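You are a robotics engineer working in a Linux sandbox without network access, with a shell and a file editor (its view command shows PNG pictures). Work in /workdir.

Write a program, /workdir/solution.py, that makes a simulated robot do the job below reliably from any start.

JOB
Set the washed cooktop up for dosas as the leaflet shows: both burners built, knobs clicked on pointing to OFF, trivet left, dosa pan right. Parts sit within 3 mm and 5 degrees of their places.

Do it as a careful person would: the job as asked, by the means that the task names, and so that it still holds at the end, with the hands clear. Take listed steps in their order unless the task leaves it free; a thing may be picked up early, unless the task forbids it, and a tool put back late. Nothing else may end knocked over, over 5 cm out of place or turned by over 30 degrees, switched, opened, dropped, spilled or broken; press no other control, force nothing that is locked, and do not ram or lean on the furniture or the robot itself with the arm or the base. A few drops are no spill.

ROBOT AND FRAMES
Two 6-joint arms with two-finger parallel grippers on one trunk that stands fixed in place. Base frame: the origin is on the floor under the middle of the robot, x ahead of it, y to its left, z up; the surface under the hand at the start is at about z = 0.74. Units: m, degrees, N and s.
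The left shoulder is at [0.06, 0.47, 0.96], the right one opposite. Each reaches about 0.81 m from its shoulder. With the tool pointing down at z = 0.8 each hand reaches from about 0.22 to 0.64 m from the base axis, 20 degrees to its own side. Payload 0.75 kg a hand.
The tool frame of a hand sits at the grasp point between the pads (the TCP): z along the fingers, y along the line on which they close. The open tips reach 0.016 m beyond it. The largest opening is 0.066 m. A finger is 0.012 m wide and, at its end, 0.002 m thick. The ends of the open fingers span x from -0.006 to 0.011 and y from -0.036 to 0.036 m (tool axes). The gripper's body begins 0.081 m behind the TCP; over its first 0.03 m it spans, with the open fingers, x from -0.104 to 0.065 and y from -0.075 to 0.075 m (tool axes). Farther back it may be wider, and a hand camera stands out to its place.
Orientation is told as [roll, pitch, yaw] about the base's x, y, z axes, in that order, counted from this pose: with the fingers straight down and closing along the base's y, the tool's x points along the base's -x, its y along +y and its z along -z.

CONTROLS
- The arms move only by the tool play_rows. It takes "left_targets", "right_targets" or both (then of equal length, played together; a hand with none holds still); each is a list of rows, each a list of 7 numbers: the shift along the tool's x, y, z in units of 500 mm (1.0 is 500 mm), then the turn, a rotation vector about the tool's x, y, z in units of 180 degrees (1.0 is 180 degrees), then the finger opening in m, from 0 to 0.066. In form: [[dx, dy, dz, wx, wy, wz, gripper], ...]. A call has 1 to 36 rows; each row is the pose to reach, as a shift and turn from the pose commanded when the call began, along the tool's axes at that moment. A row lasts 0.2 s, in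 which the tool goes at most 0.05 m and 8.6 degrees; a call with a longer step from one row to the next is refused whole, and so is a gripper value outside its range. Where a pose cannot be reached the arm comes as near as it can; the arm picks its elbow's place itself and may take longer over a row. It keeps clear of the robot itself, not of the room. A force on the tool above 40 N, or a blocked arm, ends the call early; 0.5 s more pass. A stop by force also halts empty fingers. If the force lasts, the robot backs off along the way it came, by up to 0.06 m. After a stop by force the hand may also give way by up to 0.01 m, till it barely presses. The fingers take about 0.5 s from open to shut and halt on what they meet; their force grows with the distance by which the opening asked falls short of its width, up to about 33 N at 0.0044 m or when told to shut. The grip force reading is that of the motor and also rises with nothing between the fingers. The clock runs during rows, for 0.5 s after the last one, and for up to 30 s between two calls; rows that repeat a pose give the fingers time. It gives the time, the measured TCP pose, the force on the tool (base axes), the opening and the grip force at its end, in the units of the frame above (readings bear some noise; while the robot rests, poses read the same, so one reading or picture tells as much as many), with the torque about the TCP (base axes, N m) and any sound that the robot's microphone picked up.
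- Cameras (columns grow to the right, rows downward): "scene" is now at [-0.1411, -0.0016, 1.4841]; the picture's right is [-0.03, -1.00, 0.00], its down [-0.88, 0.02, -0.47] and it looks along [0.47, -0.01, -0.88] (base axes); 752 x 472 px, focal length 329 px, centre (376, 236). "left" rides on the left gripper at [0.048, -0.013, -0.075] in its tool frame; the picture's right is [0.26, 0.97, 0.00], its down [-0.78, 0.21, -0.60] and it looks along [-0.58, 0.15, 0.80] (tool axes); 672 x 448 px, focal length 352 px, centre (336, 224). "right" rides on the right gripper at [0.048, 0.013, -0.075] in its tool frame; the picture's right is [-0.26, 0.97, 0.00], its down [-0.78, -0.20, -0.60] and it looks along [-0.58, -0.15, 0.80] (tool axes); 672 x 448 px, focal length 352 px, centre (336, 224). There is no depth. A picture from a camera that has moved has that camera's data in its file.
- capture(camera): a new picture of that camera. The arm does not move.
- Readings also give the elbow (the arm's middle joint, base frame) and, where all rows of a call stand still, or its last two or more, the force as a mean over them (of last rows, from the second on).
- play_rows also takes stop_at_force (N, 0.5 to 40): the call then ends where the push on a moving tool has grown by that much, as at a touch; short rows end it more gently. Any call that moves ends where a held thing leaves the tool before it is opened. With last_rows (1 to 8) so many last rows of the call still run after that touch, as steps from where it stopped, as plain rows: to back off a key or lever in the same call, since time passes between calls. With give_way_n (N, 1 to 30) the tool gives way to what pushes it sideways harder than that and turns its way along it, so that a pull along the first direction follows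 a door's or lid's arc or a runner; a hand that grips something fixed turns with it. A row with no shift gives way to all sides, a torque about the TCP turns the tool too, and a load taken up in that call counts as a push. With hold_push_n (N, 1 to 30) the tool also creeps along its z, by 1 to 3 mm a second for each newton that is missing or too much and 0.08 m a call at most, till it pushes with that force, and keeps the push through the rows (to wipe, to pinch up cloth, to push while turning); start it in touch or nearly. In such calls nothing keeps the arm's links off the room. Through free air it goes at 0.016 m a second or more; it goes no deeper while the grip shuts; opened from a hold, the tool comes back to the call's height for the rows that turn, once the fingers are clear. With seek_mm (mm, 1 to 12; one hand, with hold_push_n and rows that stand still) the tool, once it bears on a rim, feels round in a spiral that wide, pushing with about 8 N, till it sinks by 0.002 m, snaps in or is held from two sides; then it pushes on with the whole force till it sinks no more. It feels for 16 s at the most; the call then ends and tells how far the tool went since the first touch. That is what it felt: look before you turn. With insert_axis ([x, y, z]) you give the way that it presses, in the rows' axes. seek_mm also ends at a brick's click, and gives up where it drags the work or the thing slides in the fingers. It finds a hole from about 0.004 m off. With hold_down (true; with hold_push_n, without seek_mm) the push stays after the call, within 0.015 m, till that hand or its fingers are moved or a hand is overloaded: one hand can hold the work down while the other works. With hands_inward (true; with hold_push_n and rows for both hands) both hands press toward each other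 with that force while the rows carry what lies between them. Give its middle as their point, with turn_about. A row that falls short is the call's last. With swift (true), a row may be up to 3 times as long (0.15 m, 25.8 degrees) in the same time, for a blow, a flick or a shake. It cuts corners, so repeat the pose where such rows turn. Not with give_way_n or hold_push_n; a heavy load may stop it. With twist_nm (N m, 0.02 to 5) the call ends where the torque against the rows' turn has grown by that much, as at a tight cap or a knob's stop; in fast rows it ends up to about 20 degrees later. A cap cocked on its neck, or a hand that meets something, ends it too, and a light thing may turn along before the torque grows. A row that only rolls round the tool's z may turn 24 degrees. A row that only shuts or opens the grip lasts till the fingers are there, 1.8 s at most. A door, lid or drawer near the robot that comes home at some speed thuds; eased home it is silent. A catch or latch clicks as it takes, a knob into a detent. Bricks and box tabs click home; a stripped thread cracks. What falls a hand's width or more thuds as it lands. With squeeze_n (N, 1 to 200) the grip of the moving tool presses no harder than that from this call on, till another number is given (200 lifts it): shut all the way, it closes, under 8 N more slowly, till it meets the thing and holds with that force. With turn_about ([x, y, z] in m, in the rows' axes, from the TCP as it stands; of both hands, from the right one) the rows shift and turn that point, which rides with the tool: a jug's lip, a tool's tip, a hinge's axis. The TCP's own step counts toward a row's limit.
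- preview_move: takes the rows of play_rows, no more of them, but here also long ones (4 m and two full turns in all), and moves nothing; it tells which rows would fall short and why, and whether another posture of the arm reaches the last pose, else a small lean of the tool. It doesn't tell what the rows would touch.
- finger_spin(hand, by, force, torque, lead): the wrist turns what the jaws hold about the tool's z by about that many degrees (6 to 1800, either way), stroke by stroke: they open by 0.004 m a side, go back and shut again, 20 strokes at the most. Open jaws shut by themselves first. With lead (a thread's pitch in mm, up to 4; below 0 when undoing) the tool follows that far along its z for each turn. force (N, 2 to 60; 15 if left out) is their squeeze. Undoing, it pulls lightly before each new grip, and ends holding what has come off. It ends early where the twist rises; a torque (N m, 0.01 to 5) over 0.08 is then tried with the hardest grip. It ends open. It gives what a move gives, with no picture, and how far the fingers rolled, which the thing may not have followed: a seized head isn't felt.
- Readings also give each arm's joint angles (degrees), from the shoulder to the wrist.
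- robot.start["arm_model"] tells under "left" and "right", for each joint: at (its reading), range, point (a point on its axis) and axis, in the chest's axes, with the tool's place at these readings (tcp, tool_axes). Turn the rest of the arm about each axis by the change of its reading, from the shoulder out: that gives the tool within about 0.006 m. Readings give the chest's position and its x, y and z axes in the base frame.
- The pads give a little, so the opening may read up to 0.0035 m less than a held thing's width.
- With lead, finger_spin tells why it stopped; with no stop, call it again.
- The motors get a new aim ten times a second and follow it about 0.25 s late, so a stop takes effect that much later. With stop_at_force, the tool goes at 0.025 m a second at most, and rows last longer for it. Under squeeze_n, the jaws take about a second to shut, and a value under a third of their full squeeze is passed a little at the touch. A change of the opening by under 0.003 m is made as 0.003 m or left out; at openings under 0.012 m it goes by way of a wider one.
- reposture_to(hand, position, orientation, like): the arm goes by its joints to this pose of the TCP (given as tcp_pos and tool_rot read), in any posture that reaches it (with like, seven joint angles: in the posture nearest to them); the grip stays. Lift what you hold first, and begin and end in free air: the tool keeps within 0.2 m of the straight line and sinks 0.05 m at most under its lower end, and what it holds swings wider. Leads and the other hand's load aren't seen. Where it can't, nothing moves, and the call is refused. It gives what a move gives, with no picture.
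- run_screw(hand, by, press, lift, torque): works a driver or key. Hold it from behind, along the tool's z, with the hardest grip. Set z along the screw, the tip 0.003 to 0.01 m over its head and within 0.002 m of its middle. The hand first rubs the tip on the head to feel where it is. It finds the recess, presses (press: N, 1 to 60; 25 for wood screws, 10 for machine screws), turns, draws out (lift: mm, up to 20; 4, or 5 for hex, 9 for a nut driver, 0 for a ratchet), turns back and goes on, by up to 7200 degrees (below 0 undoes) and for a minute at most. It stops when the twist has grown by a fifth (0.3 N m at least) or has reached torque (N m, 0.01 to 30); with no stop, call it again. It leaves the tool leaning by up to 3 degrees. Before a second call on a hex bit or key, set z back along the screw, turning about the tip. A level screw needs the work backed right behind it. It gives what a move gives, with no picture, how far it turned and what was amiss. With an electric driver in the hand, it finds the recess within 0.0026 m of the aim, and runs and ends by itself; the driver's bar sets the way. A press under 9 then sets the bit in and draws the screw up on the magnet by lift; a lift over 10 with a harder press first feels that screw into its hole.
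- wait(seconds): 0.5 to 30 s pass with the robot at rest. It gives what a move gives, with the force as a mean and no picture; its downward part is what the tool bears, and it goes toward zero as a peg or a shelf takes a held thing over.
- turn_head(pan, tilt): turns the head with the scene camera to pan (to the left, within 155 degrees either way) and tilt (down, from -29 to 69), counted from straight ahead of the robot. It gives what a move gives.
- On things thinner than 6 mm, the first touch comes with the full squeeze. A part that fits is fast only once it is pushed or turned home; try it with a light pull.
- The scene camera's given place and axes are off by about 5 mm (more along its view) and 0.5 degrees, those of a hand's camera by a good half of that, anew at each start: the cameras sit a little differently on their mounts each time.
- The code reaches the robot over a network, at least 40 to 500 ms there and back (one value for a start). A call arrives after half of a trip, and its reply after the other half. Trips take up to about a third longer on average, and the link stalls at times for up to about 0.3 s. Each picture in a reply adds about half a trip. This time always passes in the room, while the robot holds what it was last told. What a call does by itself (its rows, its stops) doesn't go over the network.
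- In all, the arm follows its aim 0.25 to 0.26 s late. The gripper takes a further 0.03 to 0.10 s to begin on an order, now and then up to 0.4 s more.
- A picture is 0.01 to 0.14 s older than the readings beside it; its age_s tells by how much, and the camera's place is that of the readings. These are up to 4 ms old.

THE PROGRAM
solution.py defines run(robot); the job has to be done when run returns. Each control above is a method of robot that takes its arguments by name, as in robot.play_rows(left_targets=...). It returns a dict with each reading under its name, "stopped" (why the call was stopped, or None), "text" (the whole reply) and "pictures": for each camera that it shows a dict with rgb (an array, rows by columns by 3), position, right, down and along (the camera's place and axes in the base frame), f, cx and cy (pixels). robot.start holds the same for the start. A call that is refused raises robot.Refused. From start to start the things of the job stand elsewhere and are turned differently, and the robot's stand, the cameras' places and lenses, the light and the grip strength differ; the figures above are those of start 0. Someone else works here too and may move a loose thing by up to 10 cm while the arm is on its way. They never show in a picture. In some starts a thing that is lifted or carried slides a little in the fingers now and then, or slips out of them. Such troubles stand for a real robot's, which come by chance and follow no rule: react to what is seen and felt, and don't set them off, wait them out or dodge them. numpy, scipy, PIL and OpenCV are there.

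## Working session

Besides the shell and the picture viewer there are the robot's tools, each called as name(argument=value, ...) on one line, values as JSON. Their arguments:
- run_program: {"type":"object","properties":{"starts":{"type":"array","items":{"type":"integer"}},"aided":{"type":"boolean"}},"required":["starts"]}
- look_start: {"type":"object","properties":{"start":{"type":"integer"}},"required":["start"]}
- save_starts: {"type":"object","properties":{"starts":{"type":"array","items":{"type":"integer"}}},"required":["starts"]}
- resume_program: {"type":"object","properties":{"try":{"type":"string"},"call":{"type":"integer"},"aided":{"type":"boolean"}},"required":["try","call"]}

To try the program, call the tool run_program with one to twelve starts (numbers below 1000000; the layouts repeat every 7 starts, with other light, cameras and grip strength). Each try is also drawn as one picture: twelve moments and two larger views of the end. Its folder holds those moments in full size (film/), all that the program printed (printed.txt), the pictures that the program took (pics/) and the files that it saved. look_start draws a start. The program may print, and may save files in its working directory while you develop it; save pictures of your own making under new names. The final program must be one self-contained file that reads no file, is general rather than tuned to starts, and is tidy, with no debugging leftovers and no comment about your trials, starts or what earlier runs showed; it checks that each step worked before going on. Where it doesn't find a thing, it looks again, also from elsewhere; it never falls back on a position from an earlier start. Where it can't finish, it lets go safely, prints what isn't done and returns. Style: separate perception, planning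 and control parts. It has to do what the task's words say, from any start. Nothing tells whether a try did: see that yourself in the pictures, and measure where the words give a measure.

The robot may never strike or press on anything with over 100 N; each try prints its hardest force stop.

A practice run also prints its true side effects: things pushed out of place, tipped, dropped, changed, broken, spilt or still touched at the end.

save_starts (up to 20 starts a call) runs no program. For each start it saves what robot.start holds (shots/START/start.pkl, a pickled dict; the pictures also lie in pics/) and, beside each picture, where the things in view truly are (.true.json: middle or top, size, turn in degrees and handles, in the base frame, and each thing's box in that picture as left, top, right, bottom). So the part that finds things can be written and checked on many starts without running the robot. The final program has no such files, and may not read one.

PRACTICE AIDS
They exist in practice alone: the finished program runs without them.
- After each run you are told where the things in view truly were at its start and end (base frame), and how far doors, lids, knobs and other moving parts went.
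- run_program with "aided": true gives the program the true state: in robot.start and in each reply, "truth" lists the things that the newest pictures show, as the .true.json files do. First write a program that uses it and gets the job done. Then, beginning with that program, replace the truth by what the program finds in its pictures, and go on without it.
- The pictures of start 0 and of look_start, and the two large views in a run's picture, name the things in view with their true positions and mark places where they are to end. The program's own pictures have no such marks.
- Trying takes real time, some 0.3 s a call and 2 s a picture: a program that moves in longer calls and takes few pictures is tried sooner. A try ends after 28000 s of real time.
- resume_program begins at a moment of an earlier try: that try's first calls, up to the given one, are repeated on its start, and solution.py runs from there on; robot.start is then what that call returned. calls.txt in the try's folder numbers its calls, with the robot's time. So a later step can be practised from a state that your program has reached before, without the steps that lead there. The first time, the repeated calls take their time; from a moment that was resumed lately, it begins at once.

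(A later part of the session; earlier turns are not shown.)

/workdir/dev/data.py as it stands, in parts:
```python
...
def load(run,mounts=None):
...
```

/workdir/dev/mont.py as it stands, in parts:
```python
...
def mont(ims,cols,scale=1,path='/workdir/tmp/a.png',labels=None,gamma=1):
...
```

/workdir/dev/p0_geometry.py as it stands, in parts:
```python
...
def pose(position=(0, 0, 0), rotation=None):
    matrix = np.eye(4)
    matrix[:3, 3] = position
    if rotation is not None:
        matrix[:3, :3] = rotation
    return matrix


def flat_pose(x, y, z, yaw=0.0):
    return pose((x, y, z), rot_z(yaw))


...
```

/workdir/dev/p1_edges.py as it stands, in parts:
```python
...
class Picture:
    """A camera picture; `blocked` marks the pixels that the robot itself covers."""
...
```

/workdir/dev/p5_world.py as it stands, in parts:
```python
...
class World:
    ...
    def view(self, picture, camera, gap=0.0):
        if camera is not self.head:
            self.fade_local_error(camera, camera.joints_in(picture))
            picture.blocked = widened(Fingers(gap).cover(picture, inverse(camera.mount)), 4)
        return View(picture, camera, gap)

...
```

```bash
cd /workdir/dev; cat p2_gripper.py p3_kinematics.py p4_shapes.py p5_world.py
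```

```text
from p1_edges import *  #dev

SIDES = {"left": 1, "right": -1}
MOUNT_SPREAD = spread((2.0, 2.0, 4.5), 0.3)


def nominal_mount(side):
    """The hand camera's pose in the tool frame, as built."""
    axes = Rotation.from_euler("ZYZ", [165.167 * side, 36.6, -90], degrees=True).as_matrix()
    return pose((0.0484, -0.0127 * side, -0.0744), axes)


def paint_hull(mask, picture, points):
    """Marks the convex hull of points that are given in the camera's frame."""
    near = 0.01
    ahead, behind = points[points[:, 2] >= near], points[points[:, 2] < near]
    if len(ahead) == 0:
        return
    share = (ahead[:, None, 2:] - near) / (ahead[:, None, 2:] - behind[None, :, 2:])
    cuts = ahead[:, None] + share * (behind[None] - ahead[:, None])
    pixels = np.clip(picture.project(np.vstack([ahead, cuts.reshape(-1, 3)])), -3e4, 3e4)
    cv2.fillConvexPoly(mask, cv2.convexHull(np.int32(np.rint(pixels))), 1)


def widened(mask, radius):
    return cv2.dilate(mask, cv2.getStructuringElement(cv2.MORPH_ELLIPSE, (2 * radius + 1,) * 2))


class Fingers:
    """Both fingers in the tool frame. Their points are (x, outward from the pad, z) in mm."""
    TIP = ((9.0, -0.25, 16), (-0.6, -0.25, 16))
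    FRONT = ((-0.6, -0.25, 16), (-21.05, 5.5, -40))
    RIDGE = ((8.97, 2.54, 16), (16.4, 18.5, -20.8))
    BLADE = TIP + (RIDGE[0], (20.3, 26.8, -40), (21, 4, -40), (-30, 8, -64), (-25, 27, -50))
    KNUCKLE = tuple((x, y, z) for y in (4, 25) for x, z in
                    ((21, -40), (27, -43.5), (30, -50), (28, -57), (21, -62), (8, -72), (-25, -66)))

    def __init__(self, gap):
        self.gap = gap

    def points(self, corners, side):
        return (np.array(corners) * MM + [0, self.gap / 2, 0]) * [1, side, 1]

    def outline(self, eye):
        lines = []
        for side in (-1, 1):
            lines.append(segment(*self.points(self.RIDGE, side), (0.5, side, 0.5), 1))
            if side * eye[1] < self.gap / 2 - 4 * MM:
                lines.append(segment(*self.points(self.TIP, side), UP, 1, weight=3.0, step=0.6 * MM))
                lines.append(segment(*self.points(self.FRONT, side), (-1, 0, 0), 1))
        return Outline.join(lines)

    def cover(self, picture, placed):
        mask = np.zeros_like(picture.blocked)
        for side in (-1, 1):
            for corners in (self.BLADE, self.KNUCKLE):
                paint_hull(mask, picture, apply(placed, self.points(corners, side)))
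        return mask
from p2_gripper import *  #dev

# ======================================================================================
# The arms' kinematics. Joints, in degrees: waist, shoulder, elbow, forearm roll, wrist, tool roll.
# ======================================================================================

UPPER_ARM, ELBOW_BEND = math.hypot(0.3, 0.06), math.degrees(math.atan2(0.06, 0.3))
FOREARM, HAND = 0.3, 0.1997
JOINT_RANGE = np.array([(-170, 170), (-100, 68), (8, 172), (-120, 120), (12, 122), (-168, 168)], float)
TOOL_IN_WRIST = np.array([[0.0, 0.0, 1.0], [0.0, 1.0, 0.0], [-1.0, 0.0, 0.0]])


class Linkage:
    """One arm's ideal chain from the shoulder to the TCP."""

    def __init__(self, side, shoulder):
        self.side, self.shoulder = side, np.asarray(shoulder, float)

    def tool(self, joints):
        waist, shoulder, elbow, roll, wrist, spin = joints
        heading = rot_z(-self.side * waist)
        forearm = heading @ rot_y(shoulder + elbow - 90)
        hand = forearm @ rot_x(-self.side * roll) @ rot_y(wrist) @ rot_x(-self.side * spin)
        upper = heading @ rot_y(shoulder + ELBOW_BEND)
        position = self.shoulder + UPPER_ARM * upper[:, 2] + FOREARM * forearm[:, 0] + HAND * hand[:, 0]
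        return pose(position, hand @ TOOL_IN_WRIST)

    def joints(self, tool):
        """The joints for a tool pose, or None beyond the arm's reach."""
        x, y, z = tool[:3, 3] - HAND * tool[:3, 2] - self.shoulder
        reach = math.sqrt(x * x + y * y + z * z)
        if not 0.05 < reach < UPPER_ARM + FOREARM:
            return None
        heading, rise = math.atan2(y, x) / DEG, math.asin(z / reach) / DEG
        lift = math.acos((UPPER_ARM ** 2 + reach ** 2 - FOREARM ** 2) / (2 * UPPER_ARM * reach)) / DEG
        pitch = math.acos((FOREARM ** 2 + reach ** 2 - UPPER_ARM ** 2) / (2 * FOREARM * reach)) / DEG - rise
        shoulder = 90 - rise - lift - ELBOW_BEND
        hand = (rot_z(heading) @ rot_y(pitch)).T @ tool[:3, :3] @ TOOL_IN_WRIST.T
        roll, spin = math.atan2(hand[1, 0], -hand[2, 0]) / DEG, math.atan2(hand[0, 1], hand[0, 2]) / DEG
        wrist = math.acos(max(-1.0, min(1.0, hand[0, 0]))) / DEG
        return np.array([-self.side * heading, shoulder, pitch + 90 - shoulder,
                         -self.side * roll, wrist, -self.side * spin])

    def jacobian(self, joints):
        """The TCP's shift for each degree of each joint."""
        here = self.tool(joints)[:3, 3]
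        return np.array([(self.tool(joints + 0.01 * step)[:3, 3] - here) / 0.01 for step in np.eye(6)]).T


def joint_margin(joints):
    """Degrees between the joints and the nearest end of their working ranges."""
    if joints is None:
        return -np.inf
    return float(min((joints - JOINT_RANGE[:, 0]).min(), (JOINT_RANGE[:, 1] - joints).min()))


def gravity_sag(joints):
    """How far the arm's own weight turns each soft joint from its aim."""
    pitch = (joints[1] + joints[2] - 90) * DEG
    upper, fore, hand = math.sin((joints[1] + ELBOW_BEND) * DEG), math.cos(pitch), math.cos(pitch + joints[4] * DEG)
    return np.array([0, 0.96 * upper + 0.59 * fore + 0.15 * hand, 0.57 * fore + 0.12 * hand, 0, 0.07, 0])


def joint_friction(joints):
    """How far each joint trails its aim through friction."""
    return np.array([0.24, 0.25 + 0.44 * abs(gravity_sag(joints)[1]), 0.47, 0.17, 0.13, 0.32])
from p3_kinematics import *  #dev

# ======================================================================================
# Perception 2: the things of the job. Each has its origin in the middle of its foot.
# `hulls` are convex pieces that cover it; `period` is the turn after which it looks the same.
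# ======================================================================================


def rim_points(radius, height, count=16, centre=(0, 0), arc=(0, 360)):
    angle = np.linspace(*arc, count) * DEG
    return np.c_[centre[0] + radius * np.cos(angle), centre[1] + radius * np.sin(angle), np.full(count, height)]


def drum(*rims):
    """A convex hull round (radius, height) pairs in mm."""
    return np.vstack([rim_points(radius * MM, height * MM, 21) for radius, height in rims])


def hoop(*rims):
    """Convex pieces of a ring whose section has these (radius, height) corners in mm."""
    return [np.vstack([rim_points(radius * MM, height * MM, 3, arc=(angle, angle + 20)) for radius, height in rims])
            for angle in range(0, 360, 20)]


def block(xs, ys, zs):
    return np.array([(x, y, z) for x in xs for y in ys for z in zs], float)


PLATFORM = block((-0.3, 0.185), (-0.62, 0.62), (0.835,))
ARM_BASES = [rim_points(0.11, 1.0, centre=(0.06, 0.47 * side)) for side in (-1, 1)]


class Cooktop:
    """Its origin lies on the top, halfway between the burners; x points to the back."""
    name, period, height = "cooktop", 360, 0.0
    ABOVE_TABLE = 0.094
    BURNER_Y, DIAL_X, WELL_RADIUS = 0.135, -0.1657, 0.0834
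    FRONT, BACK, HALF_WIDTH = -0.2047, 0.1258, 0.2698
    SOCKET_TOP, DIAL_TOP = -0.0428, 0.0019
    LABELS = ((0.037, 0.0), (0.0, 0.0459), (-0.012, -0.0449))
    hulls = [block((FRONT, BACK), (-HALF_WIDTH, HALF_WIDTH), (0,))]
    SURROUNDINGS = (block((0.18, 0.4), (-0.24, 0.24), (0.06,)), block((0.21, 0.4), (-0.24, 0.24), (0.32,)),
                    block((0.39, 0.6), (-1.2, 1.2), (0.6,)))

    def __init__(self):
        lines = [rectangle(self.FRONT, self.BACK, -self.HALF_WIDTH, self.HALF_WIDTH, 0, 0, weight=0.25, step=3 * MM)]
        sockets = []
        for y in (-self.BURNER_Y, self.BURNER_Y):
            lines.append(circle(self.WELL_RADIUS, 0, 1, centre=(0, y), step=2 * MM))
            lines.append(circle(0.0265, self.DIAL_TOP, -1, centre=(self.DIAL_X, y), weight=0.5))
            for label_x, label_y in np.add(self.LABELS, (self.DIAL_X, y)):
                lines.append(rectangle(label_x - 0.0054, label_x + 0.0054, label_y - 0.0139, label_y + 0.0139,
                                       0.0002, 1))
            sockets += [circle(radius, self.SOCKET_TOP, sign, centre=(0, y), weight=0.5)
                        for radius, sign in ((0.024, -1), (0.0184, 1))]
        self.top, self.sockets = Outline.join(lines), Outline.join(sockets)

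    def outline(self, eye):
        points = self.sockets.points
        crossing = points + (eye - points) * -points[:, 2:] / (eye[2] - points[:, 2:])
        off_burner = np.hypot(crossing[:, 0], crossing[:, 1] - np.sign(points[:, 1]) * self.BURNER_Y)
        lines = [self.top, self.sockets[off_burner < self.WELL_RADIUS - 3 * MM]]
        for y in (-self.BURNER_Y, self.BURNER_Y):
            lines += flanks((0.0027, 0.003), (0.0027, 0.011), eye, -1, YELLOW, centre=(self.DIAL_X, y))
        return Outline.join(lines)
from p4_shapes import *  #dev

# ======================================================================================
# Perception 3: one Kalman filter for the poses of the things and the errors of arms and cameras.
# ======================================================================================

FIT_FLOOR = spread(0.15, 0.05)


class HeadCamera:
    name = "scene"
    prior = spread((5, 5, 8), 0.5)

    def __init__(self):
        self.errors = np.zeros(6)

    def viewpoint(self, picture, errors):
        return picture.camera @ nudge(errors)


class Hand:
    """Where a hand and its camera truly are. `errors` holds the joints' zero offsets, the flex of shoulder
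    and elbow, a fixed nudge of the tool, and a nudge that only holds near the present posture."""
    LOCAL, LOCAL_SPREAD = slice(14, 20), spread(0.45, 0.15)
    prior = block_diag(np.diag([1.0, 1.0, 1.0, 1.8, 2.0, 3.2, 0.25, 0.3]) ** 2, spread(0.8, 0.25), LOCAL_SPREAD)

    def __init__(self, name, start):
        self.name, self.side = name, SIDES[name]
        self.linkage = Linkage(self.side, np.add(start["chest position"], start["arm_model"][name]["point"][1]))
        self.told_mount = inverse(read_tool(start, name)) @ Picture(start["pictures"][name]).camera
        self.mount = nominal_mount(self.side)
        self.errors = np.zeros(len(self.prior))
        self.last_joints = np.zeros(6)

    def offsets(self, joints, errors):
        return errors[:6] + np.r_[0, errors[6:8], 0, 0, 0] * gravity_sag(joints)

    def tool(self, joints, errors=None):
        errors = self.errors if errors is None else errors
        return self.linkage.tool(joints + self.offsets(joints, errors)) @ nudge(errors[8:14] + errors[self.LOCAL])

    def joints_for(self, tool):
        """The joint readings at which the hand truly has this pose, or None."""
        ideal = self.linkage.joints(tool @ inverse(nudge(self.errors[8:14] + self.errors[self.LOCAL])))
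        return None if ideal is None else ideal - self.offsets(ideal, self.errors)

    def joints_in(self, picture):
        return self.linkage.joints(picture.camera @ inverse(self.told_mount))

    def viewpoint(self, picture, errors):
        return self.tool(self.joints_in(picture), errors) @ self.mount

    def find_mount(self, pictures, gap):
        """Fits the camera's seat to the fingers, which stay dark while the background changes."""
        backdrop = pictures[0].with_pixels(np.percentile([picture.rgb for picture in pictures], 80, axis=0))
        expected = inverse(nominal_mount(self.side))
        covariance = carry_spread(MOUNT_SPREAD, inverse(expected))
        fit = locate(backdrop, Fingers(gap), expected, covariance, count=6)
        for _ in range(2):
            fit = refine(backdrop, Fingers(gap), fit.pose, expected, covariance, reaches=(8, 5, 3, 2, 1.5, 1.5))
        log("mount", self.name, fit.support, difference(inverse(expected), inverse(fit.pose)) / U6)  #dev
        if fit.support > 0.6:
            self.mount = inverse(fit.pose)
        return fit.support > 0.6


def read_tool(readings, name):
    rotation = Rotation.from_euler("xyz", readings[name + "_tool_rot"], degrees=True).as_matrix()
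    return pose(readings[name + "_tcp_pos"], rotation @ FINGERS_DOWN)


@dataclass(eq=False)
class Thing:
    """`pose` is in the base frame (None while unknown), but in the tool frame while a hand holds it."""
    shape: object
    pose: np.ndarray = None
    holder: Hand = None
    prior = np.zeros((6, 6))


@dataclass
class View:
    picture: Picture
    camera: object
    gap: float = 0.0

    @property
    def eye(self):
        return self.camera.viewpoint(self.picture, self.camera.errors)


class World:
    def __init__(self, start, shapes):
        self.head = HeadCamera()
        self.hands = {name: Hand(name, start) for name in SIDES}
        self.cooktop = Thing(Cooktop())
        self.parts = [Thing(shape) for shape in shapes]
        self.cameras = [self.head, *self.hands.values()]
        members = self.cameras + [self.cooktop] + self.parts
        ends = np.cumsum([len(member.prior) for member in members])
        self.span = {member: np.arange(end - len(member.prior), end) for member, end in zip(members, ends)}
        self.covariance = block_diag(*(member.prior for member in members))

    @property
    def table_height(self):
        return self.cooktop.pose[2, 3] - Cooktop.ABOVE_TABLE

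    def put(self, thing, where, covariance, holder=None):
        """Starts a thing's estimate afresh."""
        thing.pose, thing.holder = where, holder
        self.covariance[self.span[thing], :] = self.covariance[:, self.span[thing]] = 0
        self.loosen(thing, covariance)

    def loosen(self, thing, covariance):
        self.covariance[np.ix_(self.span[thing], self.span[thing])] += covariance

    def fade_local_error(self, hand, joints):
        kept = np.exp(-np.abs(joints - hand.last_joints).max() / 30)
        hand.last_joints = joints
        hand.errors[hand.LOCAL] *= kept
        local = self.span[hand][hand.LOCAL]
        self.covariance[local, :] *= kept
        self.covariance[:, local] *= kept
        self.covariance[np.ix_(local, local)] += (1 - kept ** 2) * hand.LOCAL_SPREAD

    def view(self, picture, camera, gap=0.0):
        if camera is not self.head:
            self.fade_local_error(camera, camera.joints_in(picture))
            picture.blocked = widened(Fingers(gap).cover(picture, inverse(camera.mount)), 4)
        return View(picture, camera, gap)

    def relative(self, view, thing, errors):
        """The thing's pose in the camera's frame."""
        if thing.holder is not None:
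            return inverse(thing.holder.mount) @ thing.pose
        return inverse(view.camera.viewpoint(view.picture, errors)) @ thing.pose

    def predict(self, view, thing):
        """Where the thing should show, how sure that is, and how it depends on the filter's state."""
        errors = view.camera.errors
        expected = self.relative(view, thing, errors)
        slopes = np.zeros((6, len(self.covariance)))
        slopes[:, self.span[thing]] = np.eye(6)
        if thing.holder is None:
            for index, step in zip(self.span[view.camera], np.eye(len(errors)) * 1e-5):
                slopes[:, index] = difference(expected, self.relative(view, thing, errors + step)) / 1e-5
        return expected, slopes @ self.covariance @ slopes.T + FIT_FLOOR, slopes

    def hidden(self, view, thing, where):
        """The pixels where the robot or something higher may cover a thing at this pose."""
        mask, from_base = np.zeros_like(view.picture.blocked), inverse(view.eye)
        top = where[2, 3] + thing.shape.height
        for other in [self.cooktop] + self.parts:
            if other is thing or other.pose is None or other.holder not in (None, view.camera):
                continue
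            placed = other.pose if other.holder is None else view.eye @ inverse(other.holder.mount) @ other.pose
            for hull in other.shape.hulls:
                points = apply(placed, hull)
                if points[:, 2].max() > top - 0.002:
                    paint_hull(mask, view.picture, apply(from_base, points))
        if top < PLATFORM[0, 2]:
            paint_hull(mask, view.picture, apply(from_base, PLATFORM))
        return widened(mask, 2) | view.picture.blocked

    def observe(self, view, thing, least=0.5):
        """Looks for the thing where it is expected and, if it shows there, takes in what is seen."""
        expected, covariance, slopes = self.predict(view, thing)
        mask = self.hidden(view, thing, view.eye @ expected)
        fit = locate(view.picture, thing.shape, expected, covariance, mask)
        good = fit.support >= least and fit.length >= 12 and fit.surprise < 5.5
        log_fit(self, view, thing, expected, fit, mask, good)  #dev
        if not good:
            return None
        if fit.surprise > 0.5 and norm(difference(expected, fit.pose)[:3]) > 5 * MM:
            self.correct(self.covariance @ slopes.T @ np.linalg.solve(covariance, difference(expected, fit.pose)))
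            expected, covariance, slopes = self.predict(view, thing)
            fit = refine(view.picture, thing.shape, fit.pose, expected, covariance, mask, (2, 1.5))
        gain = self.covariance @ slopes.T @ np.linalg.inv(covariance)
        self.correct(gain @ difference(expected, fit.pose))
        self.covariance -= gain @ (covariance - fit.covariance) @ gain.T
        self.covariance = (self.covariance + self.covariance.T) / 2
        return fit

    def correct(self, step):
        for camera in self.cameras:
            camera.errors += step[self.span[camera]]
        for thing in [self.cooktop] + self.parts:
            if thing.pose is not None:
                thing.pose = thing.pose @ nudge(step[self.span[thing]])
```

```bash
cd /workdir/dev; cat p7_paths.py p9_arm.py pa_looks.py devlog.py
```

```text
from p5_world import *  #dev

# ======================================================================================
# Planning 1: what stands in the way, and paths that keep clear of it.
# ======================================================================================

OPEN = 0.066


def lattice(xs, ys, zs, step=0.015):
    axes = [np.linspace(low, high, int(np.ceil((high - low) / step)) + 1) for low, high in (xs, ys, zs)]
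    return block(*axes)


def shell(xs, ys, zs):
    points = lattice(xs, ys, zs)
    return points[np.isclose(points[:, :, None], np.array([xs, ys, zs])).any((1, 2))]


BODY = np.vstack([shell((-0.104, 0.065), (-0.075, 0.075), (-0.115, -0.081)),
                  shell((0.03, 0.07), (-0.035, 0.035), (-0.1, -0.066)),
                  lattice((-0.11, 0.07), (-0.06, 0.06), (-0.15, -0.15), 0.03),
                  lattice((-0.05, 0.05), (-0.05, 0.05), (-0.24, -0.24), 0.05)])


def finger_points(gap):
    """Points along the edges of both fingers, in the tool frame."""
    tip = np.array([(-0.6, 0, 16), (9, 0, 16), (9, 2.5, 16), (-0.6, 2.5, 16)])
    root = np.array([(-21, 5, -40), (21, 5, -40), (21, 27, -40), (-21, 27, -40)])
    points = np.vstack([tip + share * (root - tip) for share in (0, 0.1, 0.2, 0.35, 0.5, 0.75, 1, 1.25)])
    return np.vstack([Fingers(gap).points(points, side) for side in (-1, 1)])


class Relief:
    """The height of the table and of all that stands on it, as a map."""
    CELL, CORNER, SIZE = 0.0025, np.array([-0.3, -1.0]), (600, 800)

    def __init__(self, world, without=()):
        cooktop = world.cooktop.pose
        self.heights = np.full(self.SIZE, world.table_height, np.float32)
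        self.paint(apply(cooktop, Cooktop.hulls[0]))
        for y in (-Cooktop.BURNER_Y, Cooktop.BURNER_Y):
            self.paint(apply(cooktop, rim_points(Cooktop.WELL_RADIUS, Cooktop.SOCKET_TOP, 40, (0, y))), sunk=True)
            self.paint(apply(cooktop, rim_points(0.004, 0.017, 8, (Cooktop.DIAL_X, y))))
        for hull in Cooktop.SURROUNDINGS:
            self.paint(apply(cooktop, hull))
        for hull in (PLATFORM, *ARM_BASES):
            self.paint(hull)
        for part in world.parts:
            if part.pose is not None and part.holder is None and part not in without:
                for hull in part.shape.hulls:
                    self.paint(apply(part.pose, hull))
        self._widened = {}

    def cells(self, points):
        return np.rint((points[..., :2] - self.CORNER) / self.CELL).astype(np.int32)

    def paint(self, hull, sunk=False):
        cells = self.cells(hull).clip(0, np.subtract(self.SIZE, 1))
        low, high = cells.min(0), cells.max(0) + 1
        patch, top = self.heights[low[0]:high[0], low[1]:high[1]], hull[:, 2].max()
        mask = np.zeros(patch.shape, np.uint8)
        cv2.fillConvexPoly(mask, cv2.convexHull(np.int32((cells - low)[:, ::-1])), 1)
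        patch[(mask > 0) & (sunk | (patch < top))] = top

    def above(self, points, berth):
        """The points' heights over the highest thing within `berth` of each."""
        radius = round(berth / self.CELL)
        if radius not in self._widened:
            self._widened[radius] = widened(self.heights, radius)
        cells = self.cells(points).clip(0, np.subtract(self.SIZE, 1))
        return points[..., 2] - self._widened[radius][cells[..., 0], cells[..., 1]]


def straight(hand, first, last):
    """The joints along a straight line between two tool poses, or None if it leaves the arm's reach."""
    shift, rotation = last[:3, 3] - first[:3, 3], turn_vector(first[:3, :3].T @ last[:3, :3])
    shares = np.linspace(0, 1, 2 + int(norm(shift) / 0.02 + norm(rotation) / 0.15))
    leg = [hand.joints_for(pose(first[:3, 3] + s * shift, first[:3, :3] @ turn(s * rotation))) for s in shares]
    return np.array(leg) if min(map(joint_margin, leg)) > -4 else None


def sweep(hand, first, last, level=None):
    """The joints from one pose to another at an even height. A tool direction `level` stays upright."""
    ends = [hand.joints_for(first), hand.joints_for(last)]
    if ends[0] is None or ends[1] is None:
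        return None
    leg = []
    for share in np.linspace(0, 1, 3 + int(np.abs(ends[1] - ends[0]).max() / 5)):
        joints = ends[0] + share * (ends[1] - ends[0])
        tool = hand.tool(joints)
        if level is not None:
            wrist = apply(tool, (0, 0, -HAND))
            axes = turn(np.cross(tool[:3, :3] @ level, UP)) @ tool[:3, :3]
            tool = pose(wrist + HAND * axes[:, 2], axes)
        tool[2, 3] = first[2, 3] + share * (last[2, 3] - first[2, 3])
        evened = hand.joints_for(tool)
        leg.append(evened if joint_margin(evened) > -4 and np.abs(evened - joints).max() < 40 else joints)
    return np.array(leg)


def raised(hand, tool, height):
    """The pose lifted to a height, and drawn toward the shoulder where that is out of reach."""
    lifted = shifted(tool, UP * max(height - tool[2, 3], 0))
    inward = unit(hand.linkage.shoulder - apply(lifted, (0, 0, -HAND))) * [1, 1, 0]
    for back in np.arange(0, 0.1, 0.01):
        if joint_margin(hand.joints_for(shifted(lifted, back * inward))) > 0:
            return shifted(lifted, back * inward)
    return lifted


def route(hand, relief, first, last, carried=None, clearance=0.02):
    """Legs that lead up, across as low as is clear, and down again; None if there are none."""
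    points, level = np.vstack([BODY, finger_points(OPEN)]), None
    if carried is not None:
        points, level = np.vstack([points, apply(carried.pose, carried.shape.skin)]), carried.pose[:3, 2]
    height = min(first[2, 3], last[2, 3])
    while height < 1.25:
        start, end = raised(hand, first, height), raised(hand, last, height)
        legs = [straight(hand, first, start), sweep(hand, start, end, level), straight(hand, end, last)]
        if any(leg is None for leg in legs):
            return None
        between = np.vstack([legs[1], (legs[1][1:] + legs[1][:-1]) / 2])
        room = min(relief.above(apply(hand.tool(joints), points), 0.015).min() for joints in between)
        if room >= clearance:
            return legs
        height += np.clip(clearance - room, 0.01, 0.03)
    return None


def tool_facing(heading, tilt, spin):
    """Tool axes with the fingers leaning by `tilt` toward `heading`, then rolled by `spin`."""
    return rot_z(heading) @ rot_y(-tilt) @ rot_z(spin) @ FINGERS_DOWN


def heading_to(hand, point):
    x, y = point[:2] - hand.linkage.shoulder[:2]
    return math.atan2(y, x) / DEG


def viewpoints(hand, relief, target, distance, elevation=80, heading=None):
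    """Tool poses, best first, from which the camera sees a point clear of the fingers."""
    sight = hand.mount[:3, :3] @ unit(np.array([0, -0.12, 1]))
    points, found = np.vstack([BODY, finger_points(OPEN)]), []
    for tilt in range(-30, 61, 10):
        for spin in range(-165, 166, 15):
            axes = tool_facing(heading_to(hand, target), tilt, spin)
            way = axes @ sight
            tool = pose(target - distance * way - axes @ hand.mount[:3, 3], axes)
            margin = joint_margin(hand.joints_for(tool))
            if margin > 3 and relief.above(apply(tool, points), 0.02).min() > 0.03:
                cost = abs(math.asin(-way[2]) / DEG - elevation) + 0.04 * abs(spin) + max(12 - margin, 0)
                if heading is not None:
                    cost += 0.3 * abs(wrap(math.atan2(way[1], way[0]) / DEG - heading))
                found.append((cost, tool))
    return [tool for _, tool in sorted(found, key=lambda entry: entry[0])]
from p7_paths import *  #dev

# ======================================================================================
# Control 1: moving the soft arms.
# ======================================================================================

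JOINT_STIFFNESS = np.array([0.75, 2.6, 3.8, 0.3, 0.9, 0.22])  # N m a degree
FAST, CARRY, SLOW, CREEP = 0.035, 0.026, 0.010, 0.004  # m a row


class Setback(Exception):
    """A step didn't go as planned; it may be tried again."""


class Link:
    """The robot's controls, with the newest readings."""

    def __init__(self, robot):
        self.robot, self.readings = robot, robot.start

    def call(self, control, **arguments):
        reply = getattr(self.robot, control)(**arguments)
        log_call(control, arguments, reply)  #dev
        if "left_tcp_pos" in reply:
            self.readings = reply
        return reply

    def capture(self, camera):
        return Picture(self.call("capture", camera=camera)["pictures"][camera])


class Arm:
    """Leads each joint's aim ahead of where it is to be, by its sag and its friction."""

    def __init__(self, link, hand):
        self.link, self.hand, self.name = link, hand, hand.name
        self.aim = read_tool(link.readings, self.name)
        self.opening = OPEN
        self.load = 0.0
        self.learned_lead = {1: np.zeros(6), -1: np.zeros(6)}

    @property
    def joints(self):
        return self.hand.linkage.joints(read_tool(self.link.readings, self.name))

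    @property
    def tool(self):
        return self.hand.tool(self.joints)

    @property
    def gap(self):
        return self.link.readings[self.name + "_finger_gap"]

    def reposture(self, tool):
        angles = Rotation.from_matrix(tool[:3, :3] @ FINGERS_DOWN).as_euler("xyz", degrees=True)
        like = np.insert(self.hand.linkage.joints(tool), 2, 0)
        reply = self.link.call("reposture_to", hand=self.name, position=tool[:3, 3].tolist(),
                               orientation=angles.tolist(), like=like.tolist())
        self.aim = read_tool(reply, self.name) if reply["stopped"] else tool

    def play(self, aims, **options):
        """Plays rows through these aims, in calls of the allowed length. Tells why they were stopped, if so."""
        steps, previous = [], self.aim
        for aim in aims:
            step = difference(previous, aim)
            count = 1 + int(max(norm(step[:3]) / 0.048, norm(step[3:]) / (8.3 * DEG)))
            steps += [previous @ nudge(step * (index + 1) / count) for index in range(count)]
            previous = aim
        for first in range(0, len(steps), 36):
            chunk = steps[first:first + 36]
            rows = [[*(difference(self.aim, aim) / np.repeat([0.5, np.pi], 3)).tolist(), self.opening] for aim in chunk]
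            reply = self.link.call("play_rows", **{self.name + "_targets": rows}, **options)
            self.aim = read_tool(reply, self.name) if reply["stopped"] else chunk[-1]
            if reply["stopped"]:
                return reply["stopped"]
        return None

    def yielding(self, joints, force):
        """How far the joints give under a force at the TCP."""
        return self.hand.linkage.jacobian(joints).T @ force / DEG / JOINT_STIFFNESS

    def expected_lead(self, joints, ways):
        lead = ways * joint_friction(joints) - gravity_sag(joints)
        return lead + self.yielding(joints, self.load * UP) if self.load else lead

    def paced(self, leg, pace):
        """The leg's joints, one set a row, starting and ending gently."""
        tools = [self.hand.linkage.tool(joints) for joints in leg]
        steps = [difference(a, b) for a, b in zip(tools, tools[1:])]
        rows = np.cumsum([0] + [max(norm(s[:3]), 0.27 * norm(s[3:]), 1e-9) / pace for s in steps])
        count = int(np.ceil(rows[-1] + min(rows[-1], 2)))
        speeds = np.minimum(np.minimum(np.arange(count) + 1, count - np.arange(count)), 3)
        marks = np.cumsum(speeds) / speeds.sum() * rows[-1]
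        return np.array([np.interp(marks, rows, column) for column in leg.T]).T

    def follow(self, legs, pace, free=True, **options):
        """Moves along legs of joints. After a free move, the lead that each joint needed is remembered."""
        path = np.vstack([self.joints] + [self.paced(leg, pace) for leg in legs if np.ptp(leg, axis=0).max() > 0.01])
        for learned in self.learned_lead.values():
            learned *= np.exp(-np.ptp(path, axis=0) / 10)
        lead, ways, aims = self.hand.linkage.joints(self.aim) - path[0], np.zeros(6), []
        for index, joints in enumerate(path):
            ahead = path[index:] - joints
            moves = np.abs(ahead) > 0.06
            ways = np.where(moves.any(0), np.sign(ahead[moves.argmax(0), range(6)]), ways)
            learned = np.where(ways > 0, self.learned_lead[1], self.learned_lead[-1])
            lead = np.where(ways == 0, lead, self.expected_lead(joints, ways) + learned)
            aims.append(self.hand.linkage.tool(joints + lead))
        stopped = self.play(aims, **options)
        if free and not stopped:
            surplus = path[-1] + lead - self.joints - self.expected_lead(path[-1], ways)
            for way, learned in self.learned_lead.items():
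                learned[ways == way] = np.clip(surplus, -1.2, 1.2)[ways == way]
        return stopped

    def glide(self, target, pace, **options):
        leg = straight(self.hand, self.tool, target)
        if leg is None:
            raise Setback("a pose is out of reach")
        return self.follow([leg], pace, **options)

    def settle(self, target, tolerance, tries=5, point=(0, 0, 0)):
        """Corrects until a point of the tool is within the tolerance of its place; heights count half."""
        for attempt in range(tries + 1):
            miss = (apply(self.tool, point) - apply(target, point)) * [1, 1, 0.5]
            log("  settle", attempt, miss / MM, difference(target, self.tool)[3:] / DEG)  #dev
            if norm(miss) < tolerance and norm(difference(target, self.tool)[3:]) < 0.8 * DEG:
                return True
            if attempt < tries and (stopped := self.glide(target, SLOW)):
                raise Setback(stopped)
        return False

    def set_opening(self, opening, rows=3, **options):
        self.opening = float(np.clip(opening, 0, OPEN))
        return self.play([self.aim] * rows, **options)
from p9_arm import *  #dev

# ======================================================================================
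# Control 2: looking.
# ======================================================================================


class Crew:
    """Both arms and the cameras, working on one picture of the world."""
    HEAD_TILT = 52
    # Poses over the cooktop for calibrating a hand: x, y toward its own side, z, tilt, spin.
    CALIBRATION = ((-0.13, 0.165, 0.10, 5, -100), (-0.13, 0.165, 0.10, 5, -15), (-0.15, 0.0, 0.12, 25, 0),
                   (-0.13, 0.165, 0.10, 5, 75), (-0.10, 0.0, 0.13, 30, 155), (-0.02, 0.135, 0.13, 35, 155))

    def __init__(self, robot, shapes):
        self.link = Link(robot)
        self.world = World(robot.start, shapes)
        self.arms = [Arm(self.link, hand) for hand in self.world.hands.values()]

    def rest_pose(self, arm):
        return pose((0.28, 0.52 * arm.hand.side, 1.08), tool_facing(0, 0, 0))

    def travel(self, arm, target, carried=None, without=(), pace=FAST):
        for other in self.arms:
            if other is not arm:
                self.park(other)
        self.take_route(arm, target, carried, without, pace)

    def take_route(self, arm, target, carried=None, without=(), pace=FAST):
        legs = route(arm.hand, Relief(self.world, without), arm.tool, target, carried)
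        if legs is None:
            raise Setback("there is no clear way")
        if stopped := arm.follow(legs, pace):
            raise Setback(stopped)

    def park(self, arm):
        if norm(arm.tool[:3, 3] - self.rest_pose(arm)[:3, 3]) > 0.06:
            self.take_route(arm, self.rest_pose(arm))

    def snap(self, arm):
        return self.world.view(self.link.capture(arm.name), arm.hand, arm.gap)

    def overview(self):
        for arm in self.arms:
            self.park(arm)
        return self.world.view(self.link.capture("scene"), self.world.head)

    def find_cooktop(self):
        for arm in self.arms:
            arm.reposture(self.rest_pose(arm))
        for tilt in (self.HEAD_TILT, self.HEAD_TILT - 8, self.HEAD_TILT + 8):
            self.link.call("turn_head", pan=0, tilt=tilt)
            view = self.world.view(self.link.capture("scene"), self.world.head)
            self.world.put(self.world.cooktop, flat_pose(0.61, -0.03, 0.835), spread((40, 40, 3), (0.05, 0.05, 3)))
            if self.world.observe(view, self.world.cooktop):
                return view
        raise Setback("the cooktop is not in sight")

    def calibrate(self, arm):
        """Finds the camera's seat and the joints' offsets from several looks at the cooktop."""
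        hand, pictures = arm.hand, []
        for x, y, z, tilt, spin in self.CALIBRATION:
            point = apply(self.world.cooktop.pose, (x, y * hand.side, z))
            tool = pose(point, tool_facing(heading_to(hand, point), tilt, spin * hand.side))
            if joint_margin(hand.joints_for(tool)) > 0:
                self.travel(arm, tool)
                pictures.append(self.link.capture(arm.name))
        if len(pictures) < 3 or not hand.find_mount(pictures, arm.gap):
            raise Setback("a hand camera can't be calibrated")
        fits = [self.world.observe(self.world.view(picture, hand, arm.gap), self.world.cooktop, least=0.6)
                for picture in reversed(pictures)]
        log("calibrated", arm.name, hand.errors[:8], self.world.cooktop.pose[:3, 3] / MM)  #dev
        if sum(fit is not None for fit in fits) < 3:
            raise Setback("an arm can't be calibrated")
import numpy as np, pickle, time, cv2, os
np.set_printoptions(suppress=True,linewidth=220,precision=2)
U6=np.r_[[.001]*3,[np.pi/180]*3]
S=dict(f=None,calls=[],n=0,t=0,fits=0,draw=False,stdout=False,keep=False,start=None)
def fmt(a): return '%.3g'%a if isinstance(a,(float,np.floating)) and abs(a)<100 else '%.0f'%a if isinstance(a,(float,np.floating)) else str(a)
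def log(*a):
    s='[%d %.0fs] '%(S['n'],S['t'])+' '.join(map(fmt,a))
    if S['stdout']: print(s)
    if S['f']: S['f'].write(s+'\n'); S['f'].flush()
def log_call(name,k,r):
    S['n']+=1; S['t']=r.get('time_s',S['t'])
    if S['keep']: S['calls'].append((name,k,r))
    if 'truth' in r: S['truth']=r['truth']
    if r.get('stopped'): log('STOP',name,r['stopped'])
    for l in r.get('text','').split('\n'):
        if any(w in l.lower() for w in ('sound','heard','click','thud','short','microph')): log('  >',l[:200])
def log_save():
    if S['keep']: pickle.dump(S['calls'],open('log.pkl','wb'))
def log_fit(world,view,thing,expected,fit,mask,good):
    from p0_geometry import difference
    log('  fit',view.camera.name,thing.shape.name,'held' if thing.holder else '','OK' if good else 'BAD','sup',fit.support,'len',round(fit.length),'sur',fit.surprise,difference(expected,fit.pose)/U6,'sd',np.sqrt(np.diag(fit.covariance))/U6)
    if S['draw']:
        from viz import overlay
        t0=time.process_time()
        os.makedirs('fits',exist_ok=True); a=overlay(view.picture,[(thing.shape,fit.pose,mask)],1.5)
        cv2.imwrite('fits/%03d_%s%s.jpg'%(S['n'],thing.shape.name.replace(' ','_'),'' if good else '_BAD'),a[:,:,::-1])
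```

```bash
cd /workdir; cat solution.py; cat dev/viz.py dev/mont.py; cat tmp/m1.py; cat tmp/fit1.py
```

```text
import sys; sys.path.insert(0,'/workdir/dev')
from pa_looks import *
import devlog,pickle,traceback
class Blk:
    name='blk'; height=0
    def __init__(s,r,h): s.hulls=[drum((r,0),(r,h))]
def run(robot):
    devlog.S.update(f=open('log.txt','w'),keep=True); out=[]
    try: go(robot,out)
    except Exception: print(traceback.format_exc()[-300:])
    log_save()
def go(robot,out):
    c=Crew(robot,[]); W=c.world; c.find_cooktop(); T=[t for t in devlog.S['truth']]
    T=T['things'] if isinstance(T,dict) else T
    T=[t for t in T if 'leaf' not in t['name']]
    for a in c.arms: c.calibrate(a)
    extra=[Thing(Blk(t['size'][0]*500,t['size'][2]*1000),flat_pose(*t['centre'][:2],.74)) for t in T]
    import p7_paths,pa_looks
    class Fake: cooktop=W.cooktop; parts=extra; table_height=W.table_height
    R=Relief(Fake); pa_looks.Relief=lambda *a,**k:R
    for a in c.arms:
        for k,t in enumerate(T):
            if (t['centre'][1]>-0.03)!=(a.name=='left'): continue
            big=t['size'][0]>.15; d=.30 if t['size'][0]>.3 else .24 if big else .17; p=np.array(t['centre'])
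            done=[]
            for el,hd in ((88,None),(55,0),(50,90),(50,-90),(55,180),(25,None)):
                V=viewpoints(a.hand,R,p,d,el,hd)
                if not V or any(np.abs(V[0]-x).max()<.15 for x in done): continue
                done.append(V[0])
                try: c.travel(a,V[0])
                except Setback as e: log('setback',e); continue
                r=c.link.call('capture',camera=a.name); out.append((k,a.name,r['pictures'][a.name]))
        pickle.dump((W,T,out),open('data.pkl','wb'))
    for a in c.arms:
        for x,y,tilt in ((-.15,.07,15),(-0.06,.245,25)):
            p=apply(W.cooktop.pose,(x,y*a.hand.side,.05)); G=pose(p,tool_facing(heading_to(a.hand,p),tilt,0)); c.travel(a,G); W.observe(c.snap(a),W.cooktop)
            for d in ((0,0,0),(.002,0,0),(0,.002,0),(-.002,-.002,-.02),(0,0,-.025)):
                ok=a.settle(shifted(G,d),.0005); log('settled',ok)
            a.set_opening(.02); G=shifted(G,(0,0,-.025))
            for k in range(16):
                a.play([shifted(a.aim,(0,0,-.0025))]); r=c.link.call('wait',seconds=.5)
                log('press',a.name,(a.tool[2,3]-W.cooktop.pose[2,3])/MM,(a.tool[:2,3]-G[:2,3])/MM,a.hand.linkage.joints(a.aim)-a.joints,r[a.name+'_mean force'],a.hand.linkage.jacobian(a.joints).T@r[a.name+'_mean force']/DEG)
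            a.glide(shifted(G,(0,0,.03)),SLOW); a.set_opening(OPEN)
    c.overview()
    W.parts=[]; pickle.dump((W,T,out),open('data.pkl','wb'))
from p1_edges import *
from mont import mont
def overlay(pic,items,scale=2,crop=None,gamma=0.7,showmask=True):
    "items: (shape,pose,mask)"
    a=np.uint8(255*(pic.rgb/255.)**gamma); a=cv2.resize(a,None,fx=scale,fy=scale,interpolation=cv2.INTER_CUBIC); allp=[]
    for shape,P,mask in items:
        m=pic.blocked if mask is None else mask
        if showmask:
            for c in cv2.findContours(m,cv2.RETR_LIST,cv2.CHAIN_APPROX_NONE)[0]: cv2.polylines(a,[np.int32((c+.5)*scale)],True,(0,120,255),1)
        t=Trace(pic,shape.outline(inverse(P)[:3,3]),P,mask)
        if len(t.pixels)==0: continue
        off,cl=nearest_edges(pic,t,1.5); allp.append(t.pixels)
        for p,o,c in zip(t.pixels,off,cl):
            q=(p+.5)*scale-.5; cv2.circle(a,(int(round(q[0]*8)),int(round(q[1]*8))),6,(0,255,0) if abs(o)<1 and c>.3 else (255,0,0),-1,shift=3)
    if crop and allp:
        p=np.vstack(allp); c=(p.min(0)+p.max(0))/2; x0=int(np.clip(c[0]-crop[0]/2,0,pic.width-crop[0])*scale); y0=int(np.clip(c[1]-crop[1]/2,0,pic.height-crop[1])*scale)
        a=a[y0:y0+int(crop[1]*scale),x0:x0+int(crop[0]*scale)]
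    return a
def bundle(obs,make,par,free,iters=6,reach=(4,3,2.5,2,1.5,1.5),verbose=True):
    "obs: dicts pic,pose,expected,cov,mask,(arg). make(par,obs)->shape with a point count independent of par. Refines par and poses."
    par=dict(par)
    for it,rc in enumerate(reach):
        Hs=np.eye(len(free))*1e4; gs=np.zeros(len(free)); sup=[]
        for o in obs:
            sh=make(par,o); f=refine(o['pic'],sh,o['pose'],o['expected'],o['cov'],o.get('mask'),[rc,rc]); o['pose']=f.pose; o['fit']=f; sup.append(f.support)
            eye=inverse(f.pose)[:3,3]; t=Trace(o['pic'],sh.outline(eye),f.pose,o.get('mask'))
            if len(t.pixels)<8: continue
            off,cl=nearest_edges(o['pic'],t,rc); w=t.weight*cl/(1+(off/(0.5*rc))**2)**2/0.75**2; J=[]
            from scipy.spatial import cKDTree
            for k in free:
                q=dict(par); q[k]+=1e-4; t2=make(q,o).outline(eye); d,i=cKDTree(t2.points).query(t.outline.points)
                p2=o['pic'].project(apply(f.pose,t2.points[i])); J.append(np.where(d<3e-3,((p2-t.pixels)*t.normal).sum(1)/1e-4,0))
            J=np.array(J).T; A=t.across; S=np.linalg.inv(o['cov']); Hp=(A.T*w)@A+S; B=(J.T*w)@A; gp=(A.T*w)@off-S@difference(o['expected'],f.pose)
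            Hs+=(J.T*w)@J-B@np.linalg.solve(Hp,B.T); gs+=(J.T*w)@off-B@np.linalg.solve(Hp,gp)
        d=np.linalg.solve(Hs,gs); sd=np.sqrt(np.diag(np.linalg.inv(Hs)))
        for k,x in zip(free,d): par[k]+=np.clip(x,-.002,.002)
        if verbose and it==len(reach)-1: print('sup %.2f'%np.mean(sup),' '.join(f'{k}={par[k]*1000:.2f}({s*1000:.2f})' for k,s in zip(free,sd)))
    return par
import cv2,numpy as np
def mont(ims,cols,scale=1,path='/workdir/tmp/a.png',labels=None,gamma=1):
    out=[]
    for i,a in enumerate(ims):
        a=cv2.resize(np.ascontiguousarray(a),None,fx=scale,fy=scale,interpolation=cv2.INTER_CUBIC if scale>=1 else cv2.INTER_AREA)
        if a.ndim==2: a=np.dstack([a]*3)
        if gamma!=1: a=np.uint8(255*(a/255.)**gamma)
        a=np.ascontiguousarray(a)
        if labels is not None: cv2.putText(a,str(labels[i]),(4,16),0,0.55,(255,0,255),2)
        out.append(a)
    H=max(a.shape[0] for a in out);W=max(a.shape[1] for a in out)
    out=[np.pad(a,((0,H-a.shape[0]),(0,W-a.shape[1]),(0,0))) for a in out]
    while len(out)%cols: out.append(np.zeros_like(out[0]))
    cv2.imwrite(path,np.vstack([np.hstack(out[i:i+cols]) for i in range(0,len(out),cols)])[:,:,::-1])
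import sys; sys.path.insert(0,'dev'); sys.path.insert(0,'tmp')
from p5_world import *
from viz import *
import pickle,json
W=pickle.load(open('tmp/W0.pkl','rb'))
L=pickle.load(open('runs/006_start0/log.pkl','rb')); V={}
for i,(n,k,r) in enumerate(L):
    if n=='capture' and k['camera']!='scene': h=k['camera']; V[i]=W.view(Picture(r['pictures'][h]),W.hands[h],.066)
for h in W.hands.values(): h.errors[h.LOCAL]=0
T=json.load(open('shots/0/pics/000_scene.true.json'))['things']
def tp(k,z=.743,dy=0): t=T[k]; return flat_pose(*t['centre'][:2],z,t['yaw']+dy)
def rectify(v,P,z,half,px):
    n=int(2*half/px); g=(np.arange(n)-(n-1)/2)*px; X,Y=np.meshgrid(g,-g); pts=np.stack([X,Y,np.full_like(X,z)],-1)
    uv=v.picture.project(apply(inverse(v.eye)@P,pts)).astype(np.float32); return cv2.remap(v.picture.rgb,uv[...,0],uv[...,1],cv2.INTER_CUBIC)
class S:
    def __init__(s,f): s.outline=f
def mm(**k): return {a:b/1000 for a,b in k.items()}
def run(make,par,free,views,crop=None,scale=1,sd=(3,1.),count=6):
    obs=[]
    for i,k,*yo in views:
        v=V[i]; P=tp(k,dy=yo[0] if yo else 0); e=inverse(v.eye)@P; c=spread(sd[0],(.25,.25,sd[1])); f=locate(v.picture,make(par),e,c,count=count); obs.append(dict(pic=v.picture,pose=f.pose,expected=e,cov=c,v=v,P=P))
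    if free: par=bundle(obs,make,par,free,verbose=False); par=bundle(obs,make,par,free,reach=(2,1.5,1.5,1.5))
    for o in obs: print('  %.2f'%(o['fit'].support if free else 0),difference(o['P'],o['v'].eye@o['pose'])/U6)
    return par,obs,[overlay(o['pic'],[(make(par),o['pose'],None)],scale,crop,.6)[::-1,::-1] for o in obs]
if __name__=='__main__':
    import fit1
    run(fit1.crown,mm(rb=14,R=29,z1=8,rt=23,H=16,rh=13.5),['rb','z1','rt','rh','H','R'],[(13,2),(17,6),(86,6),(9,2),(25,6),(29,2),(33,2),(33,6),(61,2),(5,2)])
    run(fit1.cup,mm(rs=15,z1=30,z2=46,z3=66,R=29,rp=11,z4=71,rh=9.5,H=73),['rs','z1','z2','z3','rp','z4','rh','H','R'],[(5,4),(9,4),(82,0),(13,4),(90,0),(5,0)])
    run(fit1.knob,mm(R=22.5,R2=21.5,z1=13,xf=20,wf=4,xm=0,wm=6.2,xb=-20,wb=5.5,H=32,p0=3.5,p1=19,pw=1.6),['R','R2','z1','wf','wm','xb','wb','p0','p1','pw','H'],[(21,11,90),(25,11,90),(86,10,90),(17,11,90),(17,10,90),(33,11,90),(9,10,90)])
    mont([rectify(V[29],tp(8),.006,.07,.0002),rectify(V[33],tp(8),.006,.07,.0002),rectify(V[45],tp(9),.022,.19,.00054),rectify(V[49],tp(9),.022,.19,.00054)],2,gamma=.55)
import sys; sys.path.insert(0,'dev')
from data import *
O={o['i']:o for o in load('006_start0')}
T=json.load(open('shots/0/pics/000_scene.true.json'))['things']
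def tp(k): t=T[k]; return flat_pose(*t['centre'][:2],.74,t['yaw'])
class S:
    def __init__(s,f): s.outline=f
def cup(p,o=None):
    q={k:v*1000 for k,v in p.items()}
    L=Lathe([(0,0),(q['rs'],0),(q['rs'],q['z1']),(q['R'],q['z2']),(q['R'],q['z3']),(q['rp'],q['z3']),(q['rp'],q['z4']),(q['rh'],q['H']),(0,q['H'])],[1,3,4,5,6,7])
    return S(lambda eye:L.outline(eye,1))
def crown(p,o=None):
    q={k:v*1000 for k,v in p.items()}
    L=Lathe([(q['rb'],0),(q['R'],0),(q['R'],q['z1']),(q['rt'],q['H']),(q['rh'],q['H'])],[0,1,2,3,4])
    return S(lambda eye:L.outline(eye,-1,YELLOW))
def knob(p,o=None):
    q={k:v*1000 for k,v in p.items()}
    L=Lathe([(0,0),(q['R'],0),(q['R2'],q['z1']),(8,q['z1']+5),(0,q['z1']+5)],[1,2])
    fin=[(p['xf'],-p['wf']),(p['xf'],p['wf']),(p['xm'],p['wm']),(p['xb'],p['wb']),(p['xb'],-p['wb']),(p['xm'],-p['wm'])]
    def f(eye):
        b=L.outline(eye,1,inner_weight=0)
        t=(.022-b.points[:,2])/(eye[2]-b.points[:,2]); c=b.points+(eye-b.points)*t[:,None]
        b=b[~((abs(c[:,1])<.011)&(abs(c[:,0])<.028))]
        e=Outline.join(prism(fin,.015,p['H'],eye,1)); e=e[~L.pierced(e.points,e.points-eye)&(e.points[:,2]>.017)]
        return Outline.join([b,e,rectangle(p['p0'],p['p1'],-p['pw'],p['pw'],p['H'],-1,weight=1.5,trim=.3*MM)])
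    return S(f)
def mm(**k): return {a:b/1000 for a,b in k.items()}
def run(make,par,free,views,show=True,crop=(130,130)):
    obs=[]
    for i,k,*yo in views:
        o=dict(O[i]); W=tp(k)@pose(rotation=rot_z(yo[0] if yo else 0)); e,c=arm_cov(o,W,7,3); f=locate(o['pic'],make(par),e,c,count=6); o.update(pose=f.pose,expected=e,cov=c); obs.append(o)
    par=bundle(obs,make,par,free); par=bundle(obs,make,par,free,reach=(2,1.5,1.5,1.5))
    print([round(o['fit'].support,2) for o in obs])
    return par,obs,[overlay(o['pic'],[(make(par),o['pose'],None)],2.5,crop,.6)[::-1,::-1] for o in obs]
if __name__=='__main__':
    ims=[]
    ims+=run(cup,mm(rs=15,z1=30,z2=46,z3=66,R=29,rp=12,z4=71,rh=9.5,H=73),['rs','z1','z2','z3','rp','z4','rh','H'],[(5,4),(9,4),(82,0),(13,4),(90,0)])[2]
    ims+=run(crown,mm(rb=14,R=29,z1=6,rt=22.5,H=16,rh=13),['rb','z1','rt','rh','H'],[(13,2),(17,6),(86,6),(9,2),(25,6)])[2]
    ims+=run(knob,mm(R=22.5,R2=21.5,z1=11,xf=20,wf=3,xm=0,wm=6.5,xb=-19,wb=5,H=32,p0=5,p1=19,pw=1.6),['R2','z1','wf','wm','xb','wb','p0','p1','pw','H'],[(21,11,90),(25,11,90),(86,10,90),(17,11,90),(17,10,90)])[2]
    mont(ims,5)
```

```bash
cd /workdir; cat > tmp/d1.py <<'EOF'
import sys; sys.path.insert(0,'dev'); sys.path.insert(0,'tmp')
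from pa_looks import *
from viz import *
import pickle,json
W,T,out=pickle.load(open('runs/012_start12/data.pkl','rb'))
V=[]
for k,h,p in out:
    v=W.view(Picture(p),W.hands[h],.066); V.append((k,v))
for h in W.hands.values(): h.errors[h.LOCAL]=0
def tp(k,dy=0): t=T[k]; return flat_pose(*t['centre'][:2],W.table_height,t['yaw']+dy)
if __name__=='__main__':
    print(W.cooktop.pose[:3,3],W.table_height)
    for k,t in enumerate(T): print(k,t,[i for i,(kk,v) in enumerate(V) if kk==k])
    mont([v.picture.rgb[::-1,::-1] for k,v in V if 'tray' in T[k]['name']],3,.8,labels=[i for i,(k,v) in enumerate(V) if 'tray' in T[k]['name']],gamma=.8)
EOF
python3 tmp/d1.py
```

```text
[ 0.58 -0.05  0.84] 0.7412656160100427
0 {'name': 'burner cup', 'centre': [0.348, 0.085, 0.776], 'size': [0.058, 0.058, 0.073], 'yaw': -108.0, 'tilt': 0, 'foot_top_z': [0.74, 0.813]} [0, 1, 2, 3, 4]
1 {'name': 'washed drip tray', 'centre': [0.288, 0.23, 0.747], 'size': [0.179, 0.179, 0.014], 'yaw': -90.0, 'tilt': 0, 'foot_top_z': [0.74, 0.754]} [5, 6, 7, 8, 9, 10]
2 {'name': 'brass burner crown', 'centre': [0.341, -0.128, 0.748], 'size': [0.058, 0.058, 0.016], 'yaw': -126.0, 'tilt': 0, 'foot_top_z': [0.74, 0.756]} [31, 32, 33, 34]
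3 {'name': 'washed pan support', 'centre': [0.613, 0.321, 0.755], 'size': [0.205, 0.205, 0.031], 'yaw': -93.0, 'tilt': 0, 'foot_top_z': [0.74, 0.771]} [11, 12, 13, 14, 15, 16]
4 {'name': 'burner cup', 'centre': [0.327, -0.003, 0.776], 'size': [0.058, 0.058, 0.073], 'yaw': -108.0, 'tilt': 0, 'foot_top_z': [0.74, 0.813]} [17, 18, 19, 20]
5 {'name': 'washed drip tray', 'centre': [0.299, -0.509, 0.747], 'size': [0.179, 0.179, 0.014], 'yaw': -105.0, 'tilt': 0, 'foot_top_z': [0.74, 0.754]} [35, 36, 37, 38, 39, 40]
6 {'name': 'brass burner crown', 'centre': [0.226, -0.068, 0.748], 'size': [0.058, 0.058, 0.016], 'yaw': -88.0, 'tilt': 0, 'foot_top_z': [0.74, 0.756]} [41, 42, 43, 44, 45]
7 {'name': 'washed pan support', 'centre': [0.345, 0.455, 0.755], 'size': [0.205, 0.205, 0.031], 'yaw': -40.0, 'tilt': 0, 'foot_top_z': [0.74, 0.771]} [21, 22, 23, 24, 25, 26]
8 {'name': 'washed trivet', 'centre': [0.281, -0.291, 0.745], 'size': [0.115, 0.104, 0.009], 'yaw': -87.0, 'tilt': 0, 'foot_top_z': [0.74, 0.749]} [46, 47, 48, 49, 50]
9 {'name': 'washed dosa pan', 'centre': [0.624, -0.47, 0.753], 'size': [0.351, 0.251, 0.026], 'yaw': -6.0, 'tilt': 0, 'foot_top_z': [0.74, 0.766]} [51, 52, 53, 54, 55, 56]
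10 {'name': 'cooktop knob', 'centre': [0.219, 0.051, 0.756], 'size': [0.045, 0.045, 0.032], 'yaw': -21.0, 'tilt': 0, 'foot_top_z': [0.74, 0.772]} [27, 28, 29, 30]
11 {'name': 'cooktop knob', 'centre': [0.247, -0.145, 0.756], 'size': [0.045, 0.045, 0.032], 'yaw': 176.0, 'tilt': 0, 'foot_top_z': [0.74, 0.772]} [57, 58, 59, 60, 61]
```

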